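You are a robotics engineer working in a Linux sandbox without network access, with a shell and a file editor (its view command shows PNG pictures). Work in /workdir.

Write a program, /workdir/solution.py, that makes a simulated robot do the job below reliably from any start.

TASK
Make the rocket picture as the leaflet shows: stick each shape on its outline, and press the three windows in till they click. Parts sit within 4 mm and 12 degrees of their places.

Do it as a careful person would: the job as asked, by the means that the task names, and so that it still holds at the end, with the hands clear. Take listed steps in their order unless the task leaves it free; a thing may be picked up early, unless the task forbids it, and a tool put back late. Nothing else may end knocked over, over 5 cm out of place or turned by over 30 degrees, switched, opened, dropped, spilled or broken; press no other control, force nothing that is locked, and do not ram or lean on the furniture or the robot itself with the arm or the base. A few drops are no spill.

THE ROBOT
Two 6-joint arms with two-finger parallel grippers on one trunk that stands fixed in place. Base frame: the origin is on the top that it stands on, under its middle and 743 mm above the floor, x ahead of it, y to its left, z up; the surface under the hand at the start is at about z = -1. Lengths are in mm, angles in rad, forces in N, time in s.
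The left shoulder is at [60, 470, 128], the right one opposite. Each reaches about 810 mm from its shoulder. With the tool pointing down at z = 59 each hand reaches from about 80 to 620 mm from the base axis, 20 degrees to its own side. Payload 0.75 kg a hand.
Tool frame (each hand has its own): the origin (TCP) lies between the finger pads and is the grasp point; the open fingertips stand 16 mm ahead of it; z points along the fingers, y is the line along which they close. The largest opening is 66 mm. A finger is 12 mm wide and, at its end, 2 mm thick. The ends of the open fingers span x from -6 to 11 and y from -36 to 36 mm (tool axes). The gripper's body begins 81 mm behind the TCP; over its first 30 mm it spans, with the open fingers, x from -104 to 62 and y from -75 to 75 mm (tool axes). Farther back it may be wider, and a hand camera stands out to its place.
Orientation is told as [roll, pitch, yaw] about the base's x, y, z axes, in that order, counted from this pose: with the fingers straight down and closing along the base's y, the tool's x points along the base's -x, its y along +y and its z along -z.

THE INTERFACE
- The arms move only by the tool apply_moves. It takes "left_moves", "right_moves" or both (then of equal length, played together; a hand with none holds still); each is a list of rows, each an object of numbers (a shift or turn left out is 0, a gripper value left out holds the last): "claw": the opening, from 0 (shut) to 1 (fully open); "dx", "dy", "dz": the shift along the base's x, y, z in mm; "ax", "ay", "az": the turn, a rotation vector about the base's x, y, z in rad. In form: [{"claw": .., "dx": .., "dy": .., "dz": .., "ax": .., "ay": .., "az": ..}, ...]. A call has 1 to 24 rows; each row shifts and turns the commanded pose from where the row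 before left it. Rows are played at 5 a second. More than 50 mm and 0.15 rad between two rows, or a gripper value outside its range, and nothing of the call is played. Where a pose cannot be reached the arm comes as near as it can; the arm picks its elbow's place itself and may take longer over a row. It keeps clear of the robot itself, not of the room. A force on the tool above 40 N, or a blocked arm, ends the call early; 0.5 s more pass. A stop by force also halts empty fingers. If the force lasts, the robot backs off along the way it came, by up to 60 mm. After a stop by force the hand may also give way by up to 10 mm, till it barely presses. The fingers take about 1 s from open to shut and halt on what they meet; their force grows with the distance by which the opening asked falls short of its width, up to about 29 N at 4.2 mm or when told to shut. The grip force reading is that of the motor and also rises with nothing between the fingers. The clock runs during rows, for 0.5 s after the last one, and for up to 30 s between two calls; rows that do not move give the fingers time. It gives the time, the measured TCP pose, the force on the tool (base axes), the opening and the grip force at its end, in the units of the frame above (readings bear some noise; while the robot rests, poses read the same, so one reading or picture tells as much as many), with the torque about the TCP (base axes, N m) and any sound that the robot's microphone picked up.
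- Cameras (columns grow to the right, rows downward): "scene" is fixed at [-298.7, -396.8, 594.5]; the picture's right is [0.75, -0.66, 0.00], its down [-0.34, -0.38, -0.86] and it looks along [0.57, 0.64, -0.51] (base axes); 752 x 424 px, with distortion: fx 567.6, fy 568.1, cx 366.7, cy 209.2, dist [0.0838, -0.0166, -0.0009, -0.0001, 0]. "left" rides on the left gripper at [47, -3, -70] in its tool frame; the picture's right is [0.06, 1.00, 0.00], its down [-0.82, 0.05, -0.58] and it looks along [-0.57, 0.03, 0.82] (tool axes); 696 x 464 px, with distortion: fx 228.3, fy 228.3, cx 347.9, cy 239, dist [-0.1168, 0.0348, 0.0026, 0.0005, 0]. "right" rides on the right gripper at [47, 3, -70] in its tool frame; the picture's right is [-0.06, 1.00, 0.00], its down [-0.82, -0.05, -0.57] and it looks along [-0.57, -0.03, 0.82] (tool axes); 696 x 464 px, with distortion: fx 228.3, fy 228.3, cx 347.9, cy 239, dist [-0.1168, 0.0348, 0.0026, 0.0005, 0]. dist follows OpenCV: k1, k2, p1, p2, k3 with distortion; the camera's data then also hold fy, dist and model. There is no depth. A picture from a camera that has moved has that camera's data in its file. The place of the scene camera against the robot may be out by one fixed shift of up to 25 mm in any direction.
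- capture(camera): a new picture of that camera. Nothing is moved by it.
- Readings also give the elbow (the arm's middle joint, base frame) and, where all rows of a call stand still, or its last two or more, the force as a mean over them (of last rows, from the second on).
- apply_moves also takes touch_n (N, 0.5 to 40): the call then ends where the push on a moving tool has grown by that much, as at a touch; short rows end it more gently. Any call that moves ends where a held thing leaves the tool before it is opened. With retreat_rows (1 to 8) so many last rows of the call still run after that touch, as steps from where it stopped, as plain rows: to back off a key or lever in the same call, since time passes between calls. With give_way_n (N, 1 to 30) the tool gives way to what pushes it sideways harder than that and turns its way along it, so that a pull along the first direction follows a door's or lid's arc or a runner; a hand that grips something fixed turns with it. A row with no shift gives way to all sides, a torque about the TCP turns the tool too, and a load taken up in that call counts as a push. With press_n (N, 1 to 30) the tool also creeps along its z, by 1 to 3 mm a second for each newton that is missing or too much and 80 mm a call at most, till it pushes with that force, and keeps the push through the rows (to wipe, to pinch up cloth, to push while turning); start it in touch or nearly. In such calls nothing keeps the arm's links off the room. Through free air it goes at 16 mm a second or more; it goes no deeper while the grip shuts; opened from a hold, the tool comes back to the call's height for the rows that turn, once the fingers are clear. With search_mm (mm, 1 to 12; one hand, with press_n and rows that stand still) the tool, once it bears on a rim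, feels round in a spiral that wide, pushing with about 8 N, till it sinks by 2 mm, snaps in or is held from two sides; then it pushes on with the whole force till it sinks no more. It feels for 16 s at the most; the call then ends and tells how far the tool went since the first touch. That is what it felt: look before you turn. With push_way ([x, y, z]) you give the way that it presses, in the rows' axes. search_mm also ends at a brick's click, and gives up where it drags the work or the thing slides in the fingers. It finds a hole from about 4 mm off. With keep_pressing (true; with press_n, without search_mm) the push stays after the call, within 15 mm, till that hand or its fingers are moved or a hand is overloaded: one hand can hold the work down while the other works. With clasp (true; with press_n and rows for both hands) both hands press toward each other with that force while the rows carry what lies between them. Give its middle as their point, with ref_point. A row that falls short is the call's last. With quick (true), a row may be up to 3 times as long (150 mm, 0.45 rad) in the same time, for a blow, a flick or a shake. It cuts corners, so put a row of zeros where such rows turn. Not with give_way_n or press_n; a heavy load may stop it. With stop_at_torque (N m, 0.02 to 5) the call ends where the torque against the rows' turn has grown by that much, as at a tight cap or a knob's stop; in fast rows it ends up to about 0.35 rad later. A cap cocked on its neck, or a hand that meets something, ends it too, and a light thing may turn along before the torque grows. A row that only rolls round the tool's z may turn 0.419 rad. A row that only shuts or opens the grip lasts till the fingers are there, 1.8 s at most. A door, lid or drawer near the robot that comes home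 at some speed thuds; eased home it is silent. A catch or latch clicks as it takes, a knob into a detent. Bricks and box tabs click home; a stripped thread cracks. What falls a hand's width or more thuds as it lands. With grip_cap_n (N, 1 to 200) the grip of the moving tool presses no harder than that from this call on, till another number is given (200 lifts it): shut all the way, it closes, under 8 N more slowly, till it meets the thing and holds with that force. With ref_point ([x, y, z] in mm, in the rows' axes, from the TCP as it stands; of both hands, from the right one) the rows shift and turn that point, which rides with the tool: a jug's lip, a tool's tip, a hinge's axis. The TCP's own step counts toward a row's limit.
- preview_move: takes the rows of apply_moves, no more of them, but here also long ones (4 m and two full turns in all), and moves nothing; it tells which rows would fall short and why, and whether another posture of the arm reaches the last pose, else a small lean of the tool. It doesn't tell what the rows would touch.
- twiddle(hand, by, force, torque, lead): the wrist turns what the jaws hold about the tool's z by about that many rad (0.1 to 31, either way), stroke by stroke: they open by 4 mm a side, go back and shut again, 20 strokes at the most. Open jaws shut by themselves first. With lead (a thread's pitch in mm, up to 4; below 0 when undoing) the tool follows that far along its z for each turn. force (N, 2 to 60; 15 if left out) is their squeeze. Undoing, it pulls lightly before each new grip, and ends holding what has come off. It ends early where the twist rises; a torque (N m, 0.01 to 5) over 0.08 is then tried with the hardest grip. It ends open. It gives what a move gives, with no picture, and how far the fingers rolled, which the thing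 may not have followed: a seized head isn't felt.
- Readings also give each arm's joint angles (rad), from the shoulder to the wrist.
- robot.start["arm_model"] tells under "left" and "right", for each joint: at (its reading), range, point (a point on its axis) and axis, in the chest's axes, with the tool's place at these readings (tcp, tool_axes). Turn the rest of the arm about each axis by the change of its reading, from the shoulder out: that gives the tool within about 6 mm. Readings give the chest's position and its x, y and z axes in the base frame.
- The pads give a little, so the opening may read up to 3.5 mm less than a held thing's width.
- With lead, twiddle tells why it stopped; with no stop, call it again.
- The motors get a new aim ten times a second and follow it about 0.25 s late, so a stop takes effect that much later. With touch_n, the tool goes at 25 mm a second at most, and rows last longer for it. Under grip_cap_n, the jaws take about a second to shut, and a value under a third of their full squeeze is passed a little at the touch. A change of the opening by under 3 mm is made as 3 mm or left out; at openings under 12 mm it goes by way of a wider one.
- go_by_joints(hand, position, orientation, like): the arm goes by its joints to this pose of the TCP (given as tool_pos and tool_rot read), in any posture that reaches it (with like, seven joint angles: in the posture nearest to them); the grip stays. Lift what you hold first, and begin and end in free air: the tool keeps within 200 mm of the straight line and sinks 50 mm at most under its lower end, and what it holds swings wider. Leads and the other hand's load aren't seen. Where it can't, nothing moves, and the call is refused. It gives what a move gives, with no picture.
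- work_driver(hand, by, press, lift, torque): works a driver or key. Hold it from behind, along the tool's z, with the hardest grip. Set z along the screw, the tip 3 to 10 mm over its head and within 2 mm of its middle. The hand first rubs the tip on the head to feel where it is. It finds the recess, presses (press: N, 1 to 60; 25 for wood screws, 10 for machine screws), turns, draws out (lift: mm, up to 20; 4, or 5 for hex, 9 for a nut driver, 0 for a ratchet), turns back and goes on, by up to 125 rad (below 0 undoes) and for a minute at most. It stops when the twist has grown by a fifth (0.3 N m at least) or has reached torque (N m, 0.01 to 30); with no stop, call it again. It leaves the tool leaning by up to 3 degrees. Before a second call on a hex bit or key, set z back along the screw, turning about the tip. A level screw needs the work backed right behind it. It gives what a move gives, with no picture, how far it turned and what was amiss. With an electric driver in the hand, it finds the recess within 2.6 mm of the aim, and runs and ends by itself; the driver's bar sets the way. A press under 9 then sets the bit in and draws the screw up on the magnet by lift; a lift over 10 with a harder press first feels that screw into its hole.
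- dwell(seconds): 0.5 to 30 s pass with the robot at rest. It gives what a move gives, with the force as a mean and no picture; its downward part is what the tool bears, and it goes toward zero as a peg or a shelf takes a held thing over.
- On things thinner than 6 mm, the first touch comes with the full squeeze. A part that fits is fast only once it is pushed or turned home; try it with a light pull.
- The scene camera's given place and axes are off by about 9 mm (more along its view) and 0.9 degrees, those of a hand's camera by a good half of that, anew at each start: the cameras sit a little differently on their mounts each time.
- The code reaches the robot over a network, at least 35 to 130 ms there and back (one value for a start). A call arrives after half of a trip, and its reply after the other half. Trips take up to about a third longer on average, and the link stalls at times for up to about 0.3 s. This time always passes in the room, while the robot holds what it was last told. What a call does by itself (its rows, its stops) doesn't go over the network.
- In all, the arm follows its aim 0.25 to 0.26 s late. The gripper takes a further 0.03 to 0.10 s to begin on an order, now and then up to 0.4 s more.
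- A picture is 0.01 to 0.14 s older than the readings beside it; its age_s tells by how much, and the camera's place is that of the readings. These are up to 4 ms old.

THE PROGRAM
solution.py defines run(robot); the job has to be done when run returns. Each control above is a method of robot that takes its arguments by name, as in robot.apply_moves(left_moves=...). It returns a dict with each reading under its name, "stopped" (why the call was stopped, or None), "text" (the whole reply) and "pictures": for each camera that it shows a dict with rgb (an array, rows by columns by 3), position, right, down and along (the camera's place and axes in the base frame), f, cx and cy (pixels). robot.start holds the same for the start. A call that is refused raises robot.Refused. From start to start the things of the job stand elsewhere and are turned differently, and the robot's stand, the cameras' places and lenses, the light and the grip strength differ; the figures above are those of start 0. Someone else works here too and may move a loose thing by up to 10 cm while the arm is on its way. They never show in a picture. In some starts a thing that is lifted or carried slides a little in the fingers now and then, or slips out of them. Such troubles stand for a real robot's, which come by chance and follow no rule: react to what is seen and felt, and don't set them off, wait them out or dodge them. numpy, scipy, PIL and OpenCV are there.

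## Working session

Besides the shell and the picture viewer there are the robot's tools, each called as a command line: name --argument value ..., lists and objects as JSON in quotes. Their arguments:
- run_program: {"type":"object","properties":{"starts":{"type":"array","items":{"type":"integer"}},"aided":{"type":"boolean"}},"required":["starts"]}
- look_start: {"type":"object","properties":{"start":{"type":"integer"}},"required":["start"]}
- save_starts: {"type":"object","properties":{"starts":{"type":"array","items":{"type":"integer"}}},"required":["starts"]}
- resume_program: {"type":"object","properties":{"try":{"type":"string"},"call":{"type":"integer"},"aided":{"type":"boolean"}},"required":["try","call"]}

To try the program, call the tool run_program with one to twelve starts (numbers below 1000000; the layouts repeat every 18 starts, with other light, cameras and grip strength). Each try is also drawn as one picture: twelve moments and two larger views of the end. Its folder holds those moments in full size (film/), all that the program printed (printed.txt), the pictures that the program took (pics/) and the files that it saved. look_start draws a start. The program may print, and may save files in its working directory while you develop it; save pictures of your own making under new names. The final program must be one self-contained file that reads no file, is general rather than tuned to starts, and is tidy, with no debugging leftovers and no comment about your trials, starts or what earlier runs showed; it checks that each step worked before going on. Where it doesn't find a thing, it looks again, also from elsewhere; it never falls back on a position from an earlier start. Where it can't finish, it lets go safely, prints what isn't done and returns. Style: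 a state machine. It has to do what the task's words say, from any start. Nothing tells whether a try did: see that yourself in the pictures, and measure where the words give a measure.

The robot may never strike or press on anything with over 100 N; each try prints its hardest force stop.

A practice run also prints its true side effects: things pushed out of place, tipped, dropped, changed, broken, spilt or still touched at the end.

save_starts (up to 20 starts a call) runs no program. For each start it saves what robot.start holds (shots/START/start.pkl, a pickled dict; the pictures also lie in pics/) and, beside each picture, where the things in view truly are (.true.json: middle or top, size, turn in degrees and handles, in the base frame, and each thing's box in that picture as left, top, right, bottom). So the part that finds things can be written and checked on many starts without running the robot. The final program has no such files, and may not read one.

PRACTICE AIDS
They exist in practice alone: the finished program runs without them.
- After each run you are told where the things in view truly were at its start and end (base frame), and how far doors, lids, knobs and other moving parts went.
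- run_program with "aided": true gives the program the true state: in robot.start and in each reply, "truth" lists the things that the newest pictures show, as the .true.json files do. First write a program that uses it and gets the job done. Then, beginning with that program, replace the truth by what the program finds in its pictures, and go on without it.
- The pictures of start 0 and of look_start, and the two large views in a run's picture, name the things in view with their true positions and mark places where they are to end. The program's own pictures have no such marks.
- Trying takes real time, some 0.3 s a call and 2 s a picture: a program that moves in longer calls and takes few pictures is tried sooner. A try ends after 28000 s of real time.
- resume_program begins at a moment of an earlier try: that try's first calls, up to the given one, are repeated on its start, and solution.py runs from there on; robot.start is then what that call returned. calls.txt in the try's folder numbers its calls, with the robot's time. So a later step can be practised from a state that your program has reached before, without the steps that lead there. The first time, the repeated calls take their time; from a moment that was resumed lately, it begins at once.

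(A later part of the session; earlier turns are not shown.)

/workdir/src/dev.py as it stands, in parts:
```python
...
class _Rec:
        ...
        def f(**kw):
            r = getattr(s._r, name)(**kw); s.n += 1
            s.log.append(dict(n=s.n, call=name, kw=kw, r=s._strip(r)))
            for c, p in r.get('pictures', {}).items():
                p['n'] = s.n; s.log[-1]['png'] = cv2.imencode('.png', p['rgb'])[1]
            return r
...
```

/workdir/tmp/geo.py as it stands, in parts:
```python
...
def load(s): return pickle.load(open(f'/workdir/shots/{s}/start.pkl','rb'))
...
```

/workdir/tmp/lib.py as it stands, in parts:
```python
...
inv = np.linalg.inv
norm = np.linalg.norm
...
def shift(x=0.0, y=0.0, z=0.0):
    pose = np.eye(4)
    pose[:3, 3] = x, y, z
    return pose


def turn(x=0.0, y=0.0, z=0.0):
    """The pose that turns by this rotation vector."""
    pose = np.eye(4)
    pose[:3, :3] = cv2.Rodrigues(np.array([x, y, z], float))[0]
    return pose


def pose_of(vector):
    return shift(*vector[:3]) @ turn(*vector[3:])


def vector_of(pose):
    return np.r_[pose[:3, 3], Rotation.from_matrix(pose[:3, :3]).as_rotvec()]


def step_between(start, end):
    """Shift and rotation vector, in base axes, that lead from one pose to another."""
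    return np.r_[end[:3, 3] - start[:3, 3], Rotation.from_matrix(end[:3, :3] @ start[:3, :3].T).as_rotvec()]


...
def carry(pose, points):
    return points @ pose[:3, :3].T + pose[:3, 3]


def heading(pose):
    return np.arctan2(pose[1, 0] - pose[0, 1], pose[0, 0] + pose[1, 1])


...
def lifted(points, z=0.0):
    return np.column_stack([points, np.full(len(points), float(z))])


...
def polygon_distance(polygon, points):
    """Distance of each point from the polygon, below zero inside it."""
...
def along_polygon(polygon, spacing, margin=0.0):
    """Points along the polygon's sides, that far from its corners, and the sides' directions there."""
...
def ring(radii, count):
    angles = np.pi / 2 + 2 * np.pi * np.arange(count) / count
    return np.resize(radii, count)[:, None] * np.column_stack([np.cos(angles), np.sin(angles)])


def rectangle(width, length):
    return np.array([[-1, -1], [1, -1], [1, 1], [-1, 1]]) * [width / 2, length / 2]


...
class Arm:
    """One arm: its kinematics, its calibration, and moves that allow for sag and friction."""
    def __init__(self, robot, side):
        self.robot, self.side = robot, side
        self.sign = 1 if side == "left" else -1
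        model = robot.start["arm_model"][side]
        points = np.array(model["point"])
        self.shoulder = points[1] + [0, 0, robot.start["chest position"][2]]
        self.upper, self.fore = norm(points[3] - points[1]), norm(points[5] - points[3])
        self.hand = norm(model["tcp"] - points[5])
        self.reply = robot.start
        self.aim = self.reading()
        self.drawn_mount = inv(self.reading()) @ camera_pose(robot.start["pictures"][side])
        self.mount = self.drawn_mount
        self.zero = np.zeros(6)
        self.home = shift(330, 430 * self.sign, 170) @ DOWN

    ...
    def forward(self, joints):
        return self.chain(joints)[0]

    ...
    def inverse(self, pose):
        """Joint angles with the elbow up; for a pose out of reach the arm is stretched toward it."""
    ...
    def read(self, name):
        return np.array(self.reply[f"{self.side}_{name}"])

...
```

```bash
cd /workdir; rm -rf runs/00[78]_*/pics; cat > src/2_kit.py <<'E'
# ----------------------------------------------------------------------------------------------- the kit

@dataclass(eq=False)
class Kind:
    """A sort of part: a prism that is gripped along its x axis."""
    name: str
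    outline: np.ndarray
    symmetry: int
    hues: tuple = None
    height: float = 10.0
    grip_point: tuple = (0.0, 0.0, 2.5)
    grip_width: float = 0.0

    @property
    def radius(self):
        return norm(self.outline, axis=1).max()

    @property
    def tint(self):
        """Weights of red, green and blue that tell the part from anything grey."""
        if self.hues is None:
            return np.zeros(3)
        return 0.8 * np.cos(np.radians(np.mean(self.hues) - np.array([0, 120, 240])))


def star_kind(colour, hues):
    return Kind(f"{colour} star", ring([19, 9.6], 10) @ [[0, -1], [1, 0]], 5, hues,
                grip_point=(3.2, 0, 2.5), grip_width=31.7)


FLAME = Kind("flame", np.array([[-6.5, 26], [-6.5, -5.2], [0, -26], [6.5, -5.2], [6.5, 26]]), 1, (-2, 26),
             grip_point=(0, 6, 2.5), grip_width=13)
BODY = Kind("body", rectangle(54, 120), 2, (44, 75), grip_width=54)
WINDOW = Kind("window", ring([12], 24), 24, height=13, grip_point=(0, 0, 7), grip_width=24)
NOSE = Kind("nose", np.array([[-27, -15.33], [27, -15.33], [0, 30.67]]), 1, (-2, 26),
            grip_point=(0, -15, 2.5), grip_width=54)
STARS = {star_kind("pink", (310, 357)): (70, -24), star_kind("green", (95, 170)): (-70, 12),
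         star_kind("blue", (190, 220)): (68, 66), star_kind("gold", (30, 54)): (-68, 98)}
KINDS = [FLAME, BODY, WINDOW, NOSE, *STARS]

BOARD = rectangle(200, 270)
BOARD_THICKNESS = 4.0
MAT_THICKNESS = 1.6
OUTLINES = ([(FLAME, shift(x, -59) @ turn(z=np.radians(angle)) @ shift(y=-26))
             for x, angle in ((-9.5, -9), (9.5, 9), (-28.5, -27), (28.5, 27))]
            + [(BODY, shift(y=8)), (NOSE, shift(y=85.33))]
            + [(kind, shift(*place) @ turn(z=np.pi / 2)) for kind, place in STARS.items()])
SOCKETS = (-36.0, 0.0, 36.0)
SOCKET_RADIUS = 12.3
SOCKET_DEPTH = 5.0


E
cat > src/3_vision.py <<'E'
# ------------------------------------------------------------------------------------------------ vision

BRIGHTER = np.full(3, 0.58)

# A finger's blade and root as half-spaces (a, b, c, d) with a x + b y + c z <= d, in tool axes with y counted
# outward from the inner face of the fingertip, and the edges that outline the blade in the hand's camera.
FINGER_SOLIDS = [np.array([[0, 0, 1, 16.4], [1, 0, 0.21, 12.0], [-1, 0, 0.362, 7.8], [0, -1, -0.101, -1.3],
                           [0, 1, 0.42, 9.8]]),
                 np.array([[0, 0, 1, -26], [1, 0, 0.21, 12.5], [-1, 0, 0, 40], [0, -1, 0, -5], [0, 1, 0, 42]])]
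FINGER_EDGES = np.array([[[14.0, 14.0, -12], [8.6, 3.2, 14]], [[6.0, 0, 16], [0.5, 0, 16]],
                         [[-2.3, 0.2, 14], [-22.5, 5.9, -42]]])


def camera_pose(data):
    left, _, right = np.linalg.svd(np.array([data["right"], data["down"], data["along"]]).T)
    pose = shift(*data["position"])
    pose[:3, :3] = left @ right
    return pose


def sample(image, pixels, mode=cv2.INTER_LINEAR):
    return cv2.remap(image, pixels.astype(np.float32), None, mode, borderMode=cv2.BORDER_REPLICATE)


class Picture:
    """A picture of a hand's camera, with the state of the arm when it was taken."""

    def __init__(self, data, arm):
        self.data, self.arm = data, arm
        self.raw = cv2.GaussianBlur(np.asarray(data["rgb"], np.float32), (0, 0), 0.7)
        self.read_joints = arm.inverse(camera_pose(data) @ inv(arm.drawn_mount))
        self.opening = float(arm.read("opening"))
        self.refresh()

    def refresh(self):
        """Takes over the arm's present calibration."""
        self.rgb = self.raw * self.arm.gains
        self.tool = self.arm.forward(self.read_joints + self.arm.zero)
        self.camera = self.tool @ self.arm.mount

    def project(self, points):
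        local = (points - self.camera[:3, 3]) @ self.camera[:3, :3]
        depth = np.maximum(local[..., 2], 1e-3)
        x, y = np.clip(local[..., 0] / depth, -3, 3), np.clip(local[..., 1] / depth, -3, 3)
        k1, k2, p1, p2, k3 = self.data.get("dist", np.zeros(5))
        square = x * x + y * y
        radial = 1 + square * (k1 + square * (k2 + square * k3))
        across = x * radial + 2 * p1 * x * y + p2 * (square + 2 * x * x)
        down = y * radial + 2 * p2 * x * y + p1 * (square + 2 * y * y)
        return np.stack([self.data["f"] * across + self.data["cx"],
                         self.data.get("fy", self.data["f"]) * down + self.data["cy"]], -1)

    def frames(self, pixels):
        return ((pixels > 3) & (pixels < np.array(self.raw.shape[1::-1]) - 4)).all(-1)

    def shows(self, points):
        """Which points lie in the picture and not behind a finger."""
        shown = self.frames(self.project(points))
        rays = carry(inv(self.tool), points[shown]) - self.arm.mount[:3, 3]
        free = np.ones(len(rays), bool)
        for mirror in ([1, 1, 1], [1, -1, 1]):
            eye = self.arm.mount[:3, 3] * mirror - [0, self.opening / 2, 0]
            for solid in FINGER_SOLIDS:
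                rate = solid[:, :3] @ (rays * mirror).T + 1e-9
                crossing = (solid[:, 3] - solid[:, :3] @ eye)[:, None] / rate
                free &= np.where(rate < 0, crossing, 0).max(0) >= np.where(rate > 0, crossing, 1).min(0)
        shown[shown] = free
        return shown

    def from_above(self, grid):
        """The picture as it lies on the grid's plane, and where it shows that plane."""
        return sample(self.rgb, self.project(grid.points)), self.shows(grid.points)


class Grid:
    """A level raster: its columns run along x and its rows along y."""

    def __init__(self, low, high, z, cell):
        self.low, self.cell = np.array(low, float), cell
        x, y = np.meshgrid(np.arange(low[0], high[0], cell), np.arange(low[1], high[1], cell))
        self.points = np.stack([x, y, np.full(x.shape, float(z))], -1)

    def place(self, cells):
        return self.low + np.array(cells) * self.cell


def table_grid(z, cell):
    return Grid((-100, -520), (640, 720), z, cell)


def coloured(rgb, hues, saturation=0.33, value=45):
    hsv = cv2.cvtColor(rgb, cv2.COLOR_RGB2HSV)
    return ((hsv[..., 0] - hues[0]) % 360 < hues[1] - hues[0]) & (hsv[..., 1] > saturation) & (hsv[..., 2] > value)


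def marks(points, directions, tint=(0, 0, 0), line=False):
    """Rows of features to look for: point, direction, tint, and whether it is a thin line or an edge.

    An edge has more of the tint on its left as the camera sees it; without a tint any change of colour counts.
    """
    return np.column_stack([points, directions, np.tile([*tint, line], (len(points), 1))])


def moved_marks(pose, rows):
    return np.column_stack([carry(pose, rows[:, :3]), rows[:, 3:6] @ pose[:3, :3].T, rows[:, 6:]])


def behind_prism(kind, pose, eye, points, margin):
    """Which points a part at this pose hides from the eye."""
    eye, points = carry(inv(pose), eye), carry(inv(pose), points)
    hidden = np.zeros(len(points), bool)
    for z in np.linspace(0, kind.height, 4):
        crossing = points + (eye - points) * ((z - points[:, 2:]) / (eye[2] - points[:, 2:]))
        near = (points[:, 2] < z + 0.5) & (norm(crossing[:, :2], axis=1) < kind.radius + margin)
        hidden[near] |= polygon_distance(kind.outline, crossing[near]) < margin
    return hidden


def part_marks(picture, kind, pose):
    """The edges of a part that face the camera, in the part's frame."""
    eye = carry(inv(pose), picture.camera[:3, 3])
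    flat, ways = along_polygon(kind.outline, 2, {BODY: 5, WINDOW: 0}.get(kind, 1.5))
    top, bottom, directions = lifted(flat, kind.height), lifted(flat), lifted(ways)
    facing = ((eye[:2] - flat) * ways[:, ::-1] * [1, -1]).sum(1) > 0
    pixels = picture.project(carry(pose, top))
    along = picture.project(carry(pose, top + directions)) - pixels
    wall = picture.project(carry(pose, bottom)) - pixels
    wide = abs(along[:, 0] * wall[:, 1] - along[:, 1] * wall[:, 0]) > 3 * norm(along, axis=1)
    open_foot = facing & ~behind_prism(kind, np.eye(4), eye, bottom, -0.2)
    rows = [marks(top[~facing], directions[~facing], kind.tint),
            marks(top[facing & wide], directions[facing & wide], BRIGHTER),
            marks(bottom[open_foot], directions[open_foot], kind.tint)]
    return np.vstack(rows)


def board_marks():
    rows = []
    for kind, place in OUTLINES:
        flat, ways = along_polygon(kind.outline, 2.5, 5 if kind is BODY else 2)
        rows.append(moved_marks(place, marks(lifted(flat), lifted(ways), BRIGHTER, line=True)))
    rows = np.vstack(rows)
    seam = (abs(rows[:, 1] - 69) < 2) & (abs(rows[:, 0]) < 28)
    return rows[~seam]


PRINT_MARKS = board_marks()


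@dataclass
class Fit:
    """Where a thing was found, how many of its features in view lie there, and their share."""
    pose: np.ndarray
    count: int = 0
    share: float = 0.0
    misfit: float = np.inf
    information: np.ndarray = None


def find_marks(picture, rows, reach):
    """Looks for features across their direction. Gives which were found, where, and the normals."""
    pixels = picture.project(rows[:, :3])
    along = picture.project(rows[:, :3] + 0.2 * rows[:, 3:6]) - pixels
    normals = along[:, ::-1] * [-1, 1] / (norm(along, axis=1, keepdims=True) + 1e-9)
    offsets = np.arange(-reach - 3, reach + 3.1, 0.5)
    spots = pixels[:, None] + offsets[:, None] * normals[:, None]
    side = normals[:, None, ::-1] * [-1, 1]
    profile = (sample(picture.rgb, spots + side, cv2.INTER_CUBIC) + sample(picture.rgb, spots - side, cv2.INTER_CUBIC)) / 2
    tint, line = rows[:, None, 6:9], rows[:, 9:] > 0
    fall = profile[:, 3:-7] - profile[:, 7:-3]
    level = (profile * tint).sum(2)
    ridge = level[:, 5:-5] - (level[:, :-10] + level[:, 10:]) / 2
    strength = np.where(line, ridge, np.where(tint.any(2), (fall * tint).sum(2), norm(fall, axis=2)))
    before, peak, after = strength[:, :-2], strength[:, 1:-1], strength[:, 2:]
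    offsets = offsets[6:-6]
    lopsided = line & (abs(level[:, :-10] - level[:, 10:]) > 1.5 * ridge)[:, 1:-1]
    merit = np.where((peak >= before) & (peak > after) & (peak > np.where(line, 9, 5)) & ~lopsided,
                     np.sqrt(abs(peak)) * np.exp(-(offsets / reach) ** 2), 0)
    best = np.arange(len(rows)), merit.argmax(1)
    bend = np.maximum(2 * peak[best] - before[best] - after[best], 1e-6)
    distance = offsets[best[1]] + 0.25 * (after[best] - before[best]) / bend
    return merit[best] > 0, pixels + normals * distance[:, None], normals


def fit_pose(picture, marks_at, guess, spread, reaches=(6, 4, 3, 2), pivot=np.eye(4), others=(), masked=True):
    """Moves a pose until its features lie on those of the picture.

    spread is how far the guess may be off (shift and turn, in the axes of the pivot, which rides on the thing);
    others are the kinds and poses of parts that may hide it.
    """
    prior = np.diag(1 / np.square(spread))
    probes = np.array([0.01, 0.01, 0.01, 1e-4, 1e-4, 1e-4])
    change, back = np.zeros(6), inv(pivot)

    def pose_at(vector):
        return guess @ pivot @ pose_of(vector) @ back

    for reach in reaches:
        local = marks_at(pose_at(change))
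        rows = moved_marks(pose_at(change), local)
        shown = picture.shows(rows[:, :3]) if masked else picture.frames(picture.project(rows[:, :3]))
        for kind, pose in others:
            shown &= ~behind_prism(kind, pose, picture.camera[:3, 3], rows[:, :3], 2.5)
        if shown.sum() < 8:
            return Fit(guess)
        found, spots, normals = find_marks(picture, rows[shown], reach)
        if found.sum() < 8:
            return Fit(guess)
        points, spots, normals = local[shown][found, :3], spots[found], normals[found]
        gaps = np.array([((spots - picture.project(carry(pose_at(change + probe), points))) * normals).sum(1)
                         for probe in (np.zeros(6), *np.diag(probes))])
        slopes, gap = (gaps[0] - gaps[1:]).T / probes, gaps[0]
        for scale in reach * np.array([0.6, 0.4, 0.3, 0.25, 0.25]):
            weights = 1 / (1 + (gap / scale) ** 2) ** 2 / (0.6 * reach) ** 2
            information = slopes.T @ (slopes * weights[:, None])
            step = np.linalg.solve(information + prior, slopes.T @ (weights * gaps[0]) - prior @ change)
            gap = gaps[0] - slopes @ step
        change = change + step
    close = int((abs(gap) < 1).sum())
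    return Fit(pose_at(change), close, close / shown.sum(), np.mean(np.minimum(gap ** 2, 0.5)), information)


def fit_mount(pictures):
    """The camera's pose in the tool's frame, from the outline of the open fingers in several pictures."""
    picture = Picture(pictures[0].data, pictures[0].arm)
    brightest = np.max([each.rgb.max(2) for each in pictures], 0)
    picture.rgb = np.dstack([brightest] * 3)
    rows = []
    for side in (1, -1):
        for start, end in (FINGER_EDGES + [0, picture.opening / 2, 0]) * [1, side, 1]:
            count = round(norm(end - start) / 3) + 6
            way = (end - start) / norm(end - start) * side
            rows.append(marks(np.linspace(start, end, count), np.tile(way, (count, 1)), -BRIGHTER))
    rows = np.vstack(rows)
    shifts = np.mgrid[-21:22:1.5, -18:19:1.5, -21:22:1.5].reshape(3, -1).T
    pixels = picture.project(carry(picture.tool, rows[:, :3] + shifts[:, None]))
    along = picture.project(carry(picture.tool, rows[:, :3] + rows[:, 3:6] + shifts[:, None])) - pixels
    outward = 5 * along[..., ::-1] * [-1, 1] / norm(along, axis=2, keepdims=True).clip(1e-9)
    level = np.log(cv2.GaussianBlur(brightest, (0, 0), 2) + 10)
    contrast = (sample(level, pixels + outward) - sample(level, pixels - outward)).clip(-0.8, 0.8).mean(1)
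    fit = fit_pose(picture, lambda pose: rows, picture.tool @ shift(*shifts[contrast.argmax()]),
                   [5, 5, 5, 0.008, 0.008, 0.008], (10, 6, 4, 2, 2), picture.arm.mount, masked=False)
    return inv(fit.pose) @ picture.camera, fit.share


def grey_gains(pictures):
    """Gains for red, green and blue that make the table grey."""
    grid = Grid((20, -330), (430, 480), 0, 5)
    colours = np.vstack([rgb[shown] for rgb, shown in (picture.from_above(grid) for picture in pictures)])
    pale = colours[(colours.min(1) > 0.6 * colours.max(1)) & (colours.max(1) < 250)]
    table = np.median(pale[pale.mean(1) > 0.7 * np.percentile(pale.mean(1), 90)], 0)
    return table.mean() / table


def search_board(picture, z):
    """Finds the board anywhere in a picture by its print, even where the camera's pose is some degrees off."""
    grey = picture.rgb.mean(2)
    ground = cv2.morphologyEx(grey, cv2.MORPH_OPEN, np.ones((7, 7)))
    lines = np.clip((grey - ground - 6) / 15, 0, 1) * (cv2.dilate(ground, np.ones((7, 7))) < 125)
    grid = table_grid(z, 1.5)
    plan = sample(lines.astype(np.float32), picture.project(grid.points)) * picture.shows(grid.points)
    plan = cv2.GaussianBlur(plan, (0, 0), 2)[::2, ::2]
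    half, matches = 45, []
    for angle in np.radians(np.arange(0, 360, 4)):
        cells = np.round(carry(turn(z=angle), PRINT_MARKS[:, :3])[:, :2] / 3).astype(int) + half
        pattern = np.zeros((2 * half + 1, 2 * half + 1), np.float32)
        np.add.at(pattern, (cells[:, 1], cells[:, 0]), 1)
        pattern = cv2.GaussianBlur(pattern, (0, 0), 1) - cv2.GaussianBlur(pattern, (0, 0), 4)
        _, score, _, cell = cv2.minMaxLoc(cv2.filter2D(plan, -1, pattern, borderType=cv2.BORDER_CONSTANT))
        matches.append((score, angle, *grid.place(2 * np.array(cell))))
    fits = [fit_pose(picture, lambda pose: PRINT_MARKS, shift(x, y, z) @ turn(z=angle),
                     [30, 30, 25, 0.08, 0.08, 0.1], (10, 8, 6, 4, 3, 2, 2))
            for _, angle, x, y in sorted(matches, reverse=True)[:4]]
    return max(fits, key=lambda fit: fit.count)


def calibrate(arms, sightings):
    """Sets the joints' zeros so that all sightings agree on one level board. Gives its pose and the misfits.

    A sighting is a picture, the board's pose in that camera, and the information on that pose.
    """
    floor = np.diag(np.square([0.8, 0.8, 1.0, 0.003, 0.003, 0.002]))
    whiteners = [np.linalg.cholesky(inv(floor + inv(information) / 2)).T for _, _, information in sightings]
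    zero_spread = np.tile(np.radians([1, 1, 1, 2.5, 2.5, 2.5]), len(arms))

    def board_of(values):
        return shift(*values[:3]) @ turn(z=values[3])

    def misfits(values):
        zeros = dict(zip(arms, values[4:].reshape(-1, 6)))
        return np.array([whitener @ vector_of(
            inv(picture.arm.forward(picture.read_joints + zeros[picture.arm]) @ picture.arm.mount @ seen)
            @ board_of(values)) for (picture, seen, _), whitener in zip(sightings, whiteners)])

    last = sightings[-1][0].camera @ sightings[-1][1]
    values = np.concatenate([last[:3, 3], [heading(last)], *[arm.zero for arm in arms]])
    for loss in ("linear", "cauchy"):
        values = least_squares(lambda v: np.r_[misfits(v).ravel(), v[4:] / zero_spread, v[2] / 5], values,
                               x_scale="jac", loss=loss, f_scale=3, max_nfev=30).x
    for arm, zero in zip(arms, values[4:].reshape(-1, 6)):
        arm.zero = zero
    return board_of(values), norm(misfits(values), axis=1)


E
sed -i 's/^        self.zero = np.zeros(6)$/        self.zero = np.zeros(6)\n        self.gains = np.ones(3, np.float32)/' src/4_arm.py
cat > tmp/off.py <<'E'
import sys,glob,pickle,time;sys.path.insert(0,'/workdir/tmp')
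exec(compile(''.join(open(f).read() for f in sorted(glob.glob('/workdir/src/[1-9]*.py'))),'/workdir/tmp/lib.py','exec'))
np.set_printoptions(precision=2,suppress=True,linewidth=200)
class Fake:
    def __init__(s,start): s.start=start
def loadlog(d):
    log=pickle.load(open(d+'/log.pkl','rb'))
    for l in log:
        if 'png' in l:
            for p in l['r']['pictures'].values(): p['rgb']=cv2.imdecode(l['png'],1);p['n']=l['n']
    return log
def loadrun(d):
    log=loadlog(d);rb=Fake(log[0]['r']);arms={s:Arm(rb,s) for s in('left','right')};pics=[];truth={}
    for l in log:
        for t in l['r'].get('truth',[]): truth[(t['name'],round(t['centre'][0]/4),round(t['centre'][1]/4))]=t
        if 'left_tool_pos' in l['r']:
            for a in arms.values(): a.reply=l['r']
        if l['call']=='capture' and l['kw']['camera']!='scene':
            c=l['kw']['camera'];pics.append(Picture(l['r']['pictures'][c],arms[c]))
    return arms,pics,list(truth.values())
def tpose(t): return shift(*t['centre'])@turn(z=np.radians(t['yaw']))
def calibrated(d):
    arms,pics,truth=loadrun(d);c=pickle.load(open(d+'/cal.pkl','rb'))
    for s,a in arms.items(): a.mount,a.zero,a.gains=c[s]
    for p in pics: p.refresh()
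    return arms,pics,truth,c['board']
SURV=sorted(glob.glob('/workdir/runs/00[78]_*'))
def montage(ims,c,f='/workdir/tmp/a.png'):
    H=max(i.shape[0] for i in ims);W=max(i.shape[1] for i in ims)
    ims=[np.pad(np.clip(i,0,255).astype(np.uint8),((0,H-i.shape[0]),(0,W-i.shape[1]),(0,0))) for i in ims]
    while len(ims)%c: ims.append(0*ims[0])
    cv2.imwrite(f,np.vstack([np.hstack(ims[i:i+c]) for i in range(0,len(ims),c)])[:,:,::-1])
E
cat > tmp/c1.py <<'E'
from off import *
for d in SURV:
    t0=time.time();arms,pics,truth=loadrun(d);B=tpose([t for t in truth if t['name']=='picture board'][0])@shift(z=2);sg=[];o=''
    for a in arms.values():
        P=[p for p in pics if p.arm is a];a.mount,sh=fit_mount(P[:3]);a.gains=grey_gains(P[:3])
        o+=f"\n   {step_between(a.drawn_mount,a.mount)*[1,1,1,57,57,57]} {sh:.2f} g{a.gains} "
        for p in P:
            p.refresh();f=search_board(p,0);o+=f' {f.count}/{f.share:.1f}'
            if f.count>90 and f.share>.6: sg.append((p,inv(p.camera)@f.pose,f.information))
    b,m=calibrate(list(arms.values()),sg)
    print(d[-2:],'board err',step_between(B,b)[[0,1,2,5]]*[1,1,1,57],'misfit',m.round(1),round(time.time()-t0),o)
    pickle.dump(dict({s:(a.mount,a.zero,a.gains) for s,a in arms.items()},board=b),open(d+'/cal.pkl','wb'))
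E
cat src/[1-9]*.py > tmp/lib.py; timeout 550 python3 tmp/c1.py
```

```text
18 board err [ 0.23  1.72 -1.85  0.25] misfit [1.4 1.4 2.  0.8 1.1 2.4 1.8 1.  0.4 0.5 0.6] 10 
   [ 1.11 -4.59  0.51 -0.11  0.1   0.31] 1.00 g[0.97 0.98 1.05]  247/1.0 390/1.0 419/1.0 424/1.0 400/1.0 401/1.0 350/1.0
   [ 2.32  2.84 -5.63 -0.13 -0.04  0.53] 1.00 g[0.96 0.99 1.05]  54/0.2 257/1.0 52/0.3 371/0.9 334/0.9 344/0.9 42/0.1
19 board err [ 1.43  3.05  0.89 -0.01] misfit [1.4 1.  0.6 0.8 1.  1.3 1.3 1.1 2.1 1.2 1.6 2.  2. ] 10 
   [-2.2   5.36  1.69 -0.01 -0.2  -0.61] 1.00 g[1.   0.98 1.02]  160/0.9 278/1.0 187/1.0 418/1.0 399/1.0 412/1.0 15/0.2
   [ 1.83 -2.33 -1.99  0.1   0.05  0.29] 0.99 g[0.98 0.99 1.04]  229/1.0 299/1.0 220/1.0 421/1.0 411/1.0 415/1.0 98/0.9
20 board err [-8.04 -0.71 -1.67  0.37] misfit [2.  1.2 1.  0.9 1.  1.7 1.1 1.  0.7 1.2 0.4] 10 
   [ 0.95 -2.31  4.93  0.27 -0.19 -0.25] 0.99 g[1.04 0.98 0.98]  195/1.0 319/1.0 149/1.0 423/1.0 415/1.0 419/1.0 70/1.0
   [-5.59  1.82 -6.9   0.03 -0.14  0.36] 1.00 g[1.   0.99 1.01]  96/0.9 310/1.0 49/0.1 405/1.0 417/1.0 391/1.0 18/0.0
21 board err [-6.84  0.14 -0.07 -0.72] misfit [0.7 0.7 0.6 0.6 0.6 0.4 1.2 1.3 1.1 2.4 0.8] 10 
   [-1.84 -0.17 -4.91 -0.3  -0.26 -0.13] 1.00 g[0.99 1.   1.02]  110/1.0 404/1.0 396/1.0 417/1.0 425/1.0 367/1.0 143/1.0
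   [-12.08  -1.6    6.16  -0.19  -0.73   0.69] 1.00 g[0.97 0.99 1.05]  22/0.2 191/1.0 45/0.2 399/1.0 421/1.0 385/1.0 8/0.0
24 board err [2.7  3.02 0.09 0.82] misfit [1.1 1.  1.  0.3 1.8 0.6 1.1 1.4 1.1 3.  1.5] 10 
   [ 0.83  6.42 -4.6  -0.06 -0.39 -0.24] 1.00 g[1.   0.98 1.02]  217/1.0 359/1.0 415/1.0 420/1.0 395/1.0 425/1.0 228/1.0
   [-5.06  5.06  5.36  0.01 -0.13 -0.11] 1.00 g[0.98 0.99 1.02]  58/0.5 316/1.0 73/0.2 421/1.0 416/1.0 419/1.0 16/0.0
25 board err [ 4.66 -1.81  0.45  0.07] misfit [0.8 1.6 1.6 0.8 1.9 1.8 1.6 1.1 0.5 0.9 0.7] 10 
   [-7.74 -6.43 -3.38  0.26 -0.07 -0.17] 1.00 g[1.01 0.99 1.  ]  195/1.0 314/1.0 316/1.0 420/1.0 406/1.0 409/1.0 132/1.0
   [-1.42  0.86 -4.44  0.29  0.04 -0.08] 1.00 g[0.99 1.   1.02]  80/1.0 335/1.0 68/0.2 420/1.0 405/1.0 414/1.0 23/0.1
26 board err [ 0.56 -2.05  1.23  0.25] misfit [0.8 0.7 0.8 1.  0.7 0.4 1.  1.3 0.6 1.7 1.2] 10 
   [-3.63  2.05  1.62 -0.12 -0.27 -0.13] 0.96 g[0.97 0.99 1.04]  165/1.0 394/1.0 421/1.0 423/1.0 400/1.0 413/1.0 199/1.0
   [ 3.22  2.7  -3.56  0.16 -0.1  -0.45] 1.00 g[0.98 0.99 1.03]  59/0.2 369/1.0 51/0.1 418/1.0 409/1.0 409/1.0 12/0.0
28 board err [-0.5   0.86 -2.11 -0.18] misfit [1.2 0.7 1.1 1.  0.7 1.4 0.8 1.1 1.5 2.1] 10 
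   [ 3.61  1.9  -2.19 -0.49  0.04 -0.06] 1.00 g[1.02 0.98 0.99]  51/0.2 354/1.0 383/1.0 416/1.0 400/1.0 399/1.0 49/1.0
   [ 4.28  3.16 -3.99 -0.39 -0.2   0.14] 1.00 g[1.03 0.99 0.98]  54/0.1 295/1.0 155/1.0 420/1.0 392/1.0 418/1.0 14/0.0
32 board err [ 0.69 -1.58  1.48 -0.74] misfit [1.  0.9 0.9 0.9 1.5 0.6 1.5 1.7 1.3 1.2 2.3 1.2] 10 
   [ 0.92  4.19  0.4  -0.43 -0.32 -0.08] 0.99 g[0.98 1.   1.03]  192/1.0 349/1.0 407/1.0 426/1.0 400/1.0 419/1.0 123/1.0
   [ 4.03  0.45 -3.76 -0.24 -0.25  0.34] 0.99 g[0.97 1.01 1.03]  134/1.0 371/1.0 70/0.2 421/1.0 408/1.0 413/1.0 19/0.0
33 board err [-0.98 -1.67  0.84  0.07] misfit [0.9 0.8 0.8 1.6 1.5 1.3 1.5 1.1 0.8 1.4 1.8] 10 
   [ 3.08 -1.22 -3.09 -0.45 -0.22  0.11] 0.97 g[0.98 0.99 1.03]  187/1.0 354/1.0 179/1.0 419/1.0 426/1.0 413/1.0 137/0.9
   [-9.06 -1.75  0.42  0.29 -0.06 -0.33] 1.00 g[0.97 0.99 1.04]  51/1.0 329/1.0 103/0.2 421/1.0 411/1.0 410/1.0 26/0.1
34 board err [ 6.95 -1.13 -1.5  -0.28] misfit [0.8 1.3 1.2 0.7 0.8 1.3 2.  1.3 0.6 0.5 0.6] 10 
   [ 0.79 -3.14 -4.47 -0.07  0.06 -0.1 ] 0.99 g[0.99 1.   1.01]  119/1.0 388/1.0 227/1.0 409/1.0 420/1.0 411/1.0 94/0.9
   [ 8.87  1.35 -7.64 -0.12 -0.03  0.31] 1.00 g[0.98 0.99 1.03]  65/0.2 417/1.0 46/0.2 417/1.0 410/1.0 419/1.0 18/0.0
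35 board err [ 3.56  2.01 -0.05  1.07] misfit [0.9 0.9 1.1 0.7 1.2 1.2 1.  1.2 1.3 1.8 0.9] 10 
   [-2.03  2.44  1.68 -0.22  0.19 -0.04] 1.00 g[0.98 0.99 1.03]  220/1.0 338/1.0 385/1.0 420/1.0 404/1.0 417/1.0 173/1.0
   [-1.72  6.54 -2.43 -0.47 -0.26  0.22] 1.00 g[0.97 1.   1.03]  90/0.9 345/1.0 54/0.1 413/1.0 409/1.0 408/1.0 20/0.1
36 board err [-0.15  1.44 -0.93  0.18] misfit [0.9 0.8 1.4 0.9 0.9 1.3 1.8 1.1 0.8 0.9 0.9] 10 
   [-5.45  6.12  0.65 -0.44 -0.22  0.  ] 1.00 g[0.99 0.98 1.03]  220/1.0 403/1.0 415/1.0 408/1.0 379/1.0 413/1.0 243/1.0
   [-5.92 -7.67 10.71  0.49 -0.38 -0.2 ] 1.00 g[0.98 1.   1.02]  52/0.2 156/1.0 31/0.2 417/1.0 414/1.0 411/1.0 78/0.2
```

```bash
cd /workdir && ls && cat build.sh && wc -l src/*
```

```text
__pycache__
build.sh
pics
runs
shots
solution.py
src
start0
tmp
#!/bin/bash
cd /workdir
if [ "$1" = final ]; then cat src/[1-9]*.py > solution.py; else cat src/[1-9]*.py "$@" src/dev.py > solution.py; fi
cat src/[1-9]*.py > tmp/lib.py
python3 -m py_compile solution.py
  112 src/1_geometry.py
   52 src/2_kit.py
  303 src/3_vision.py
  133 src/4_arm.py
   36 src/dev.py
   69 src/kin0.py
  705 total
```

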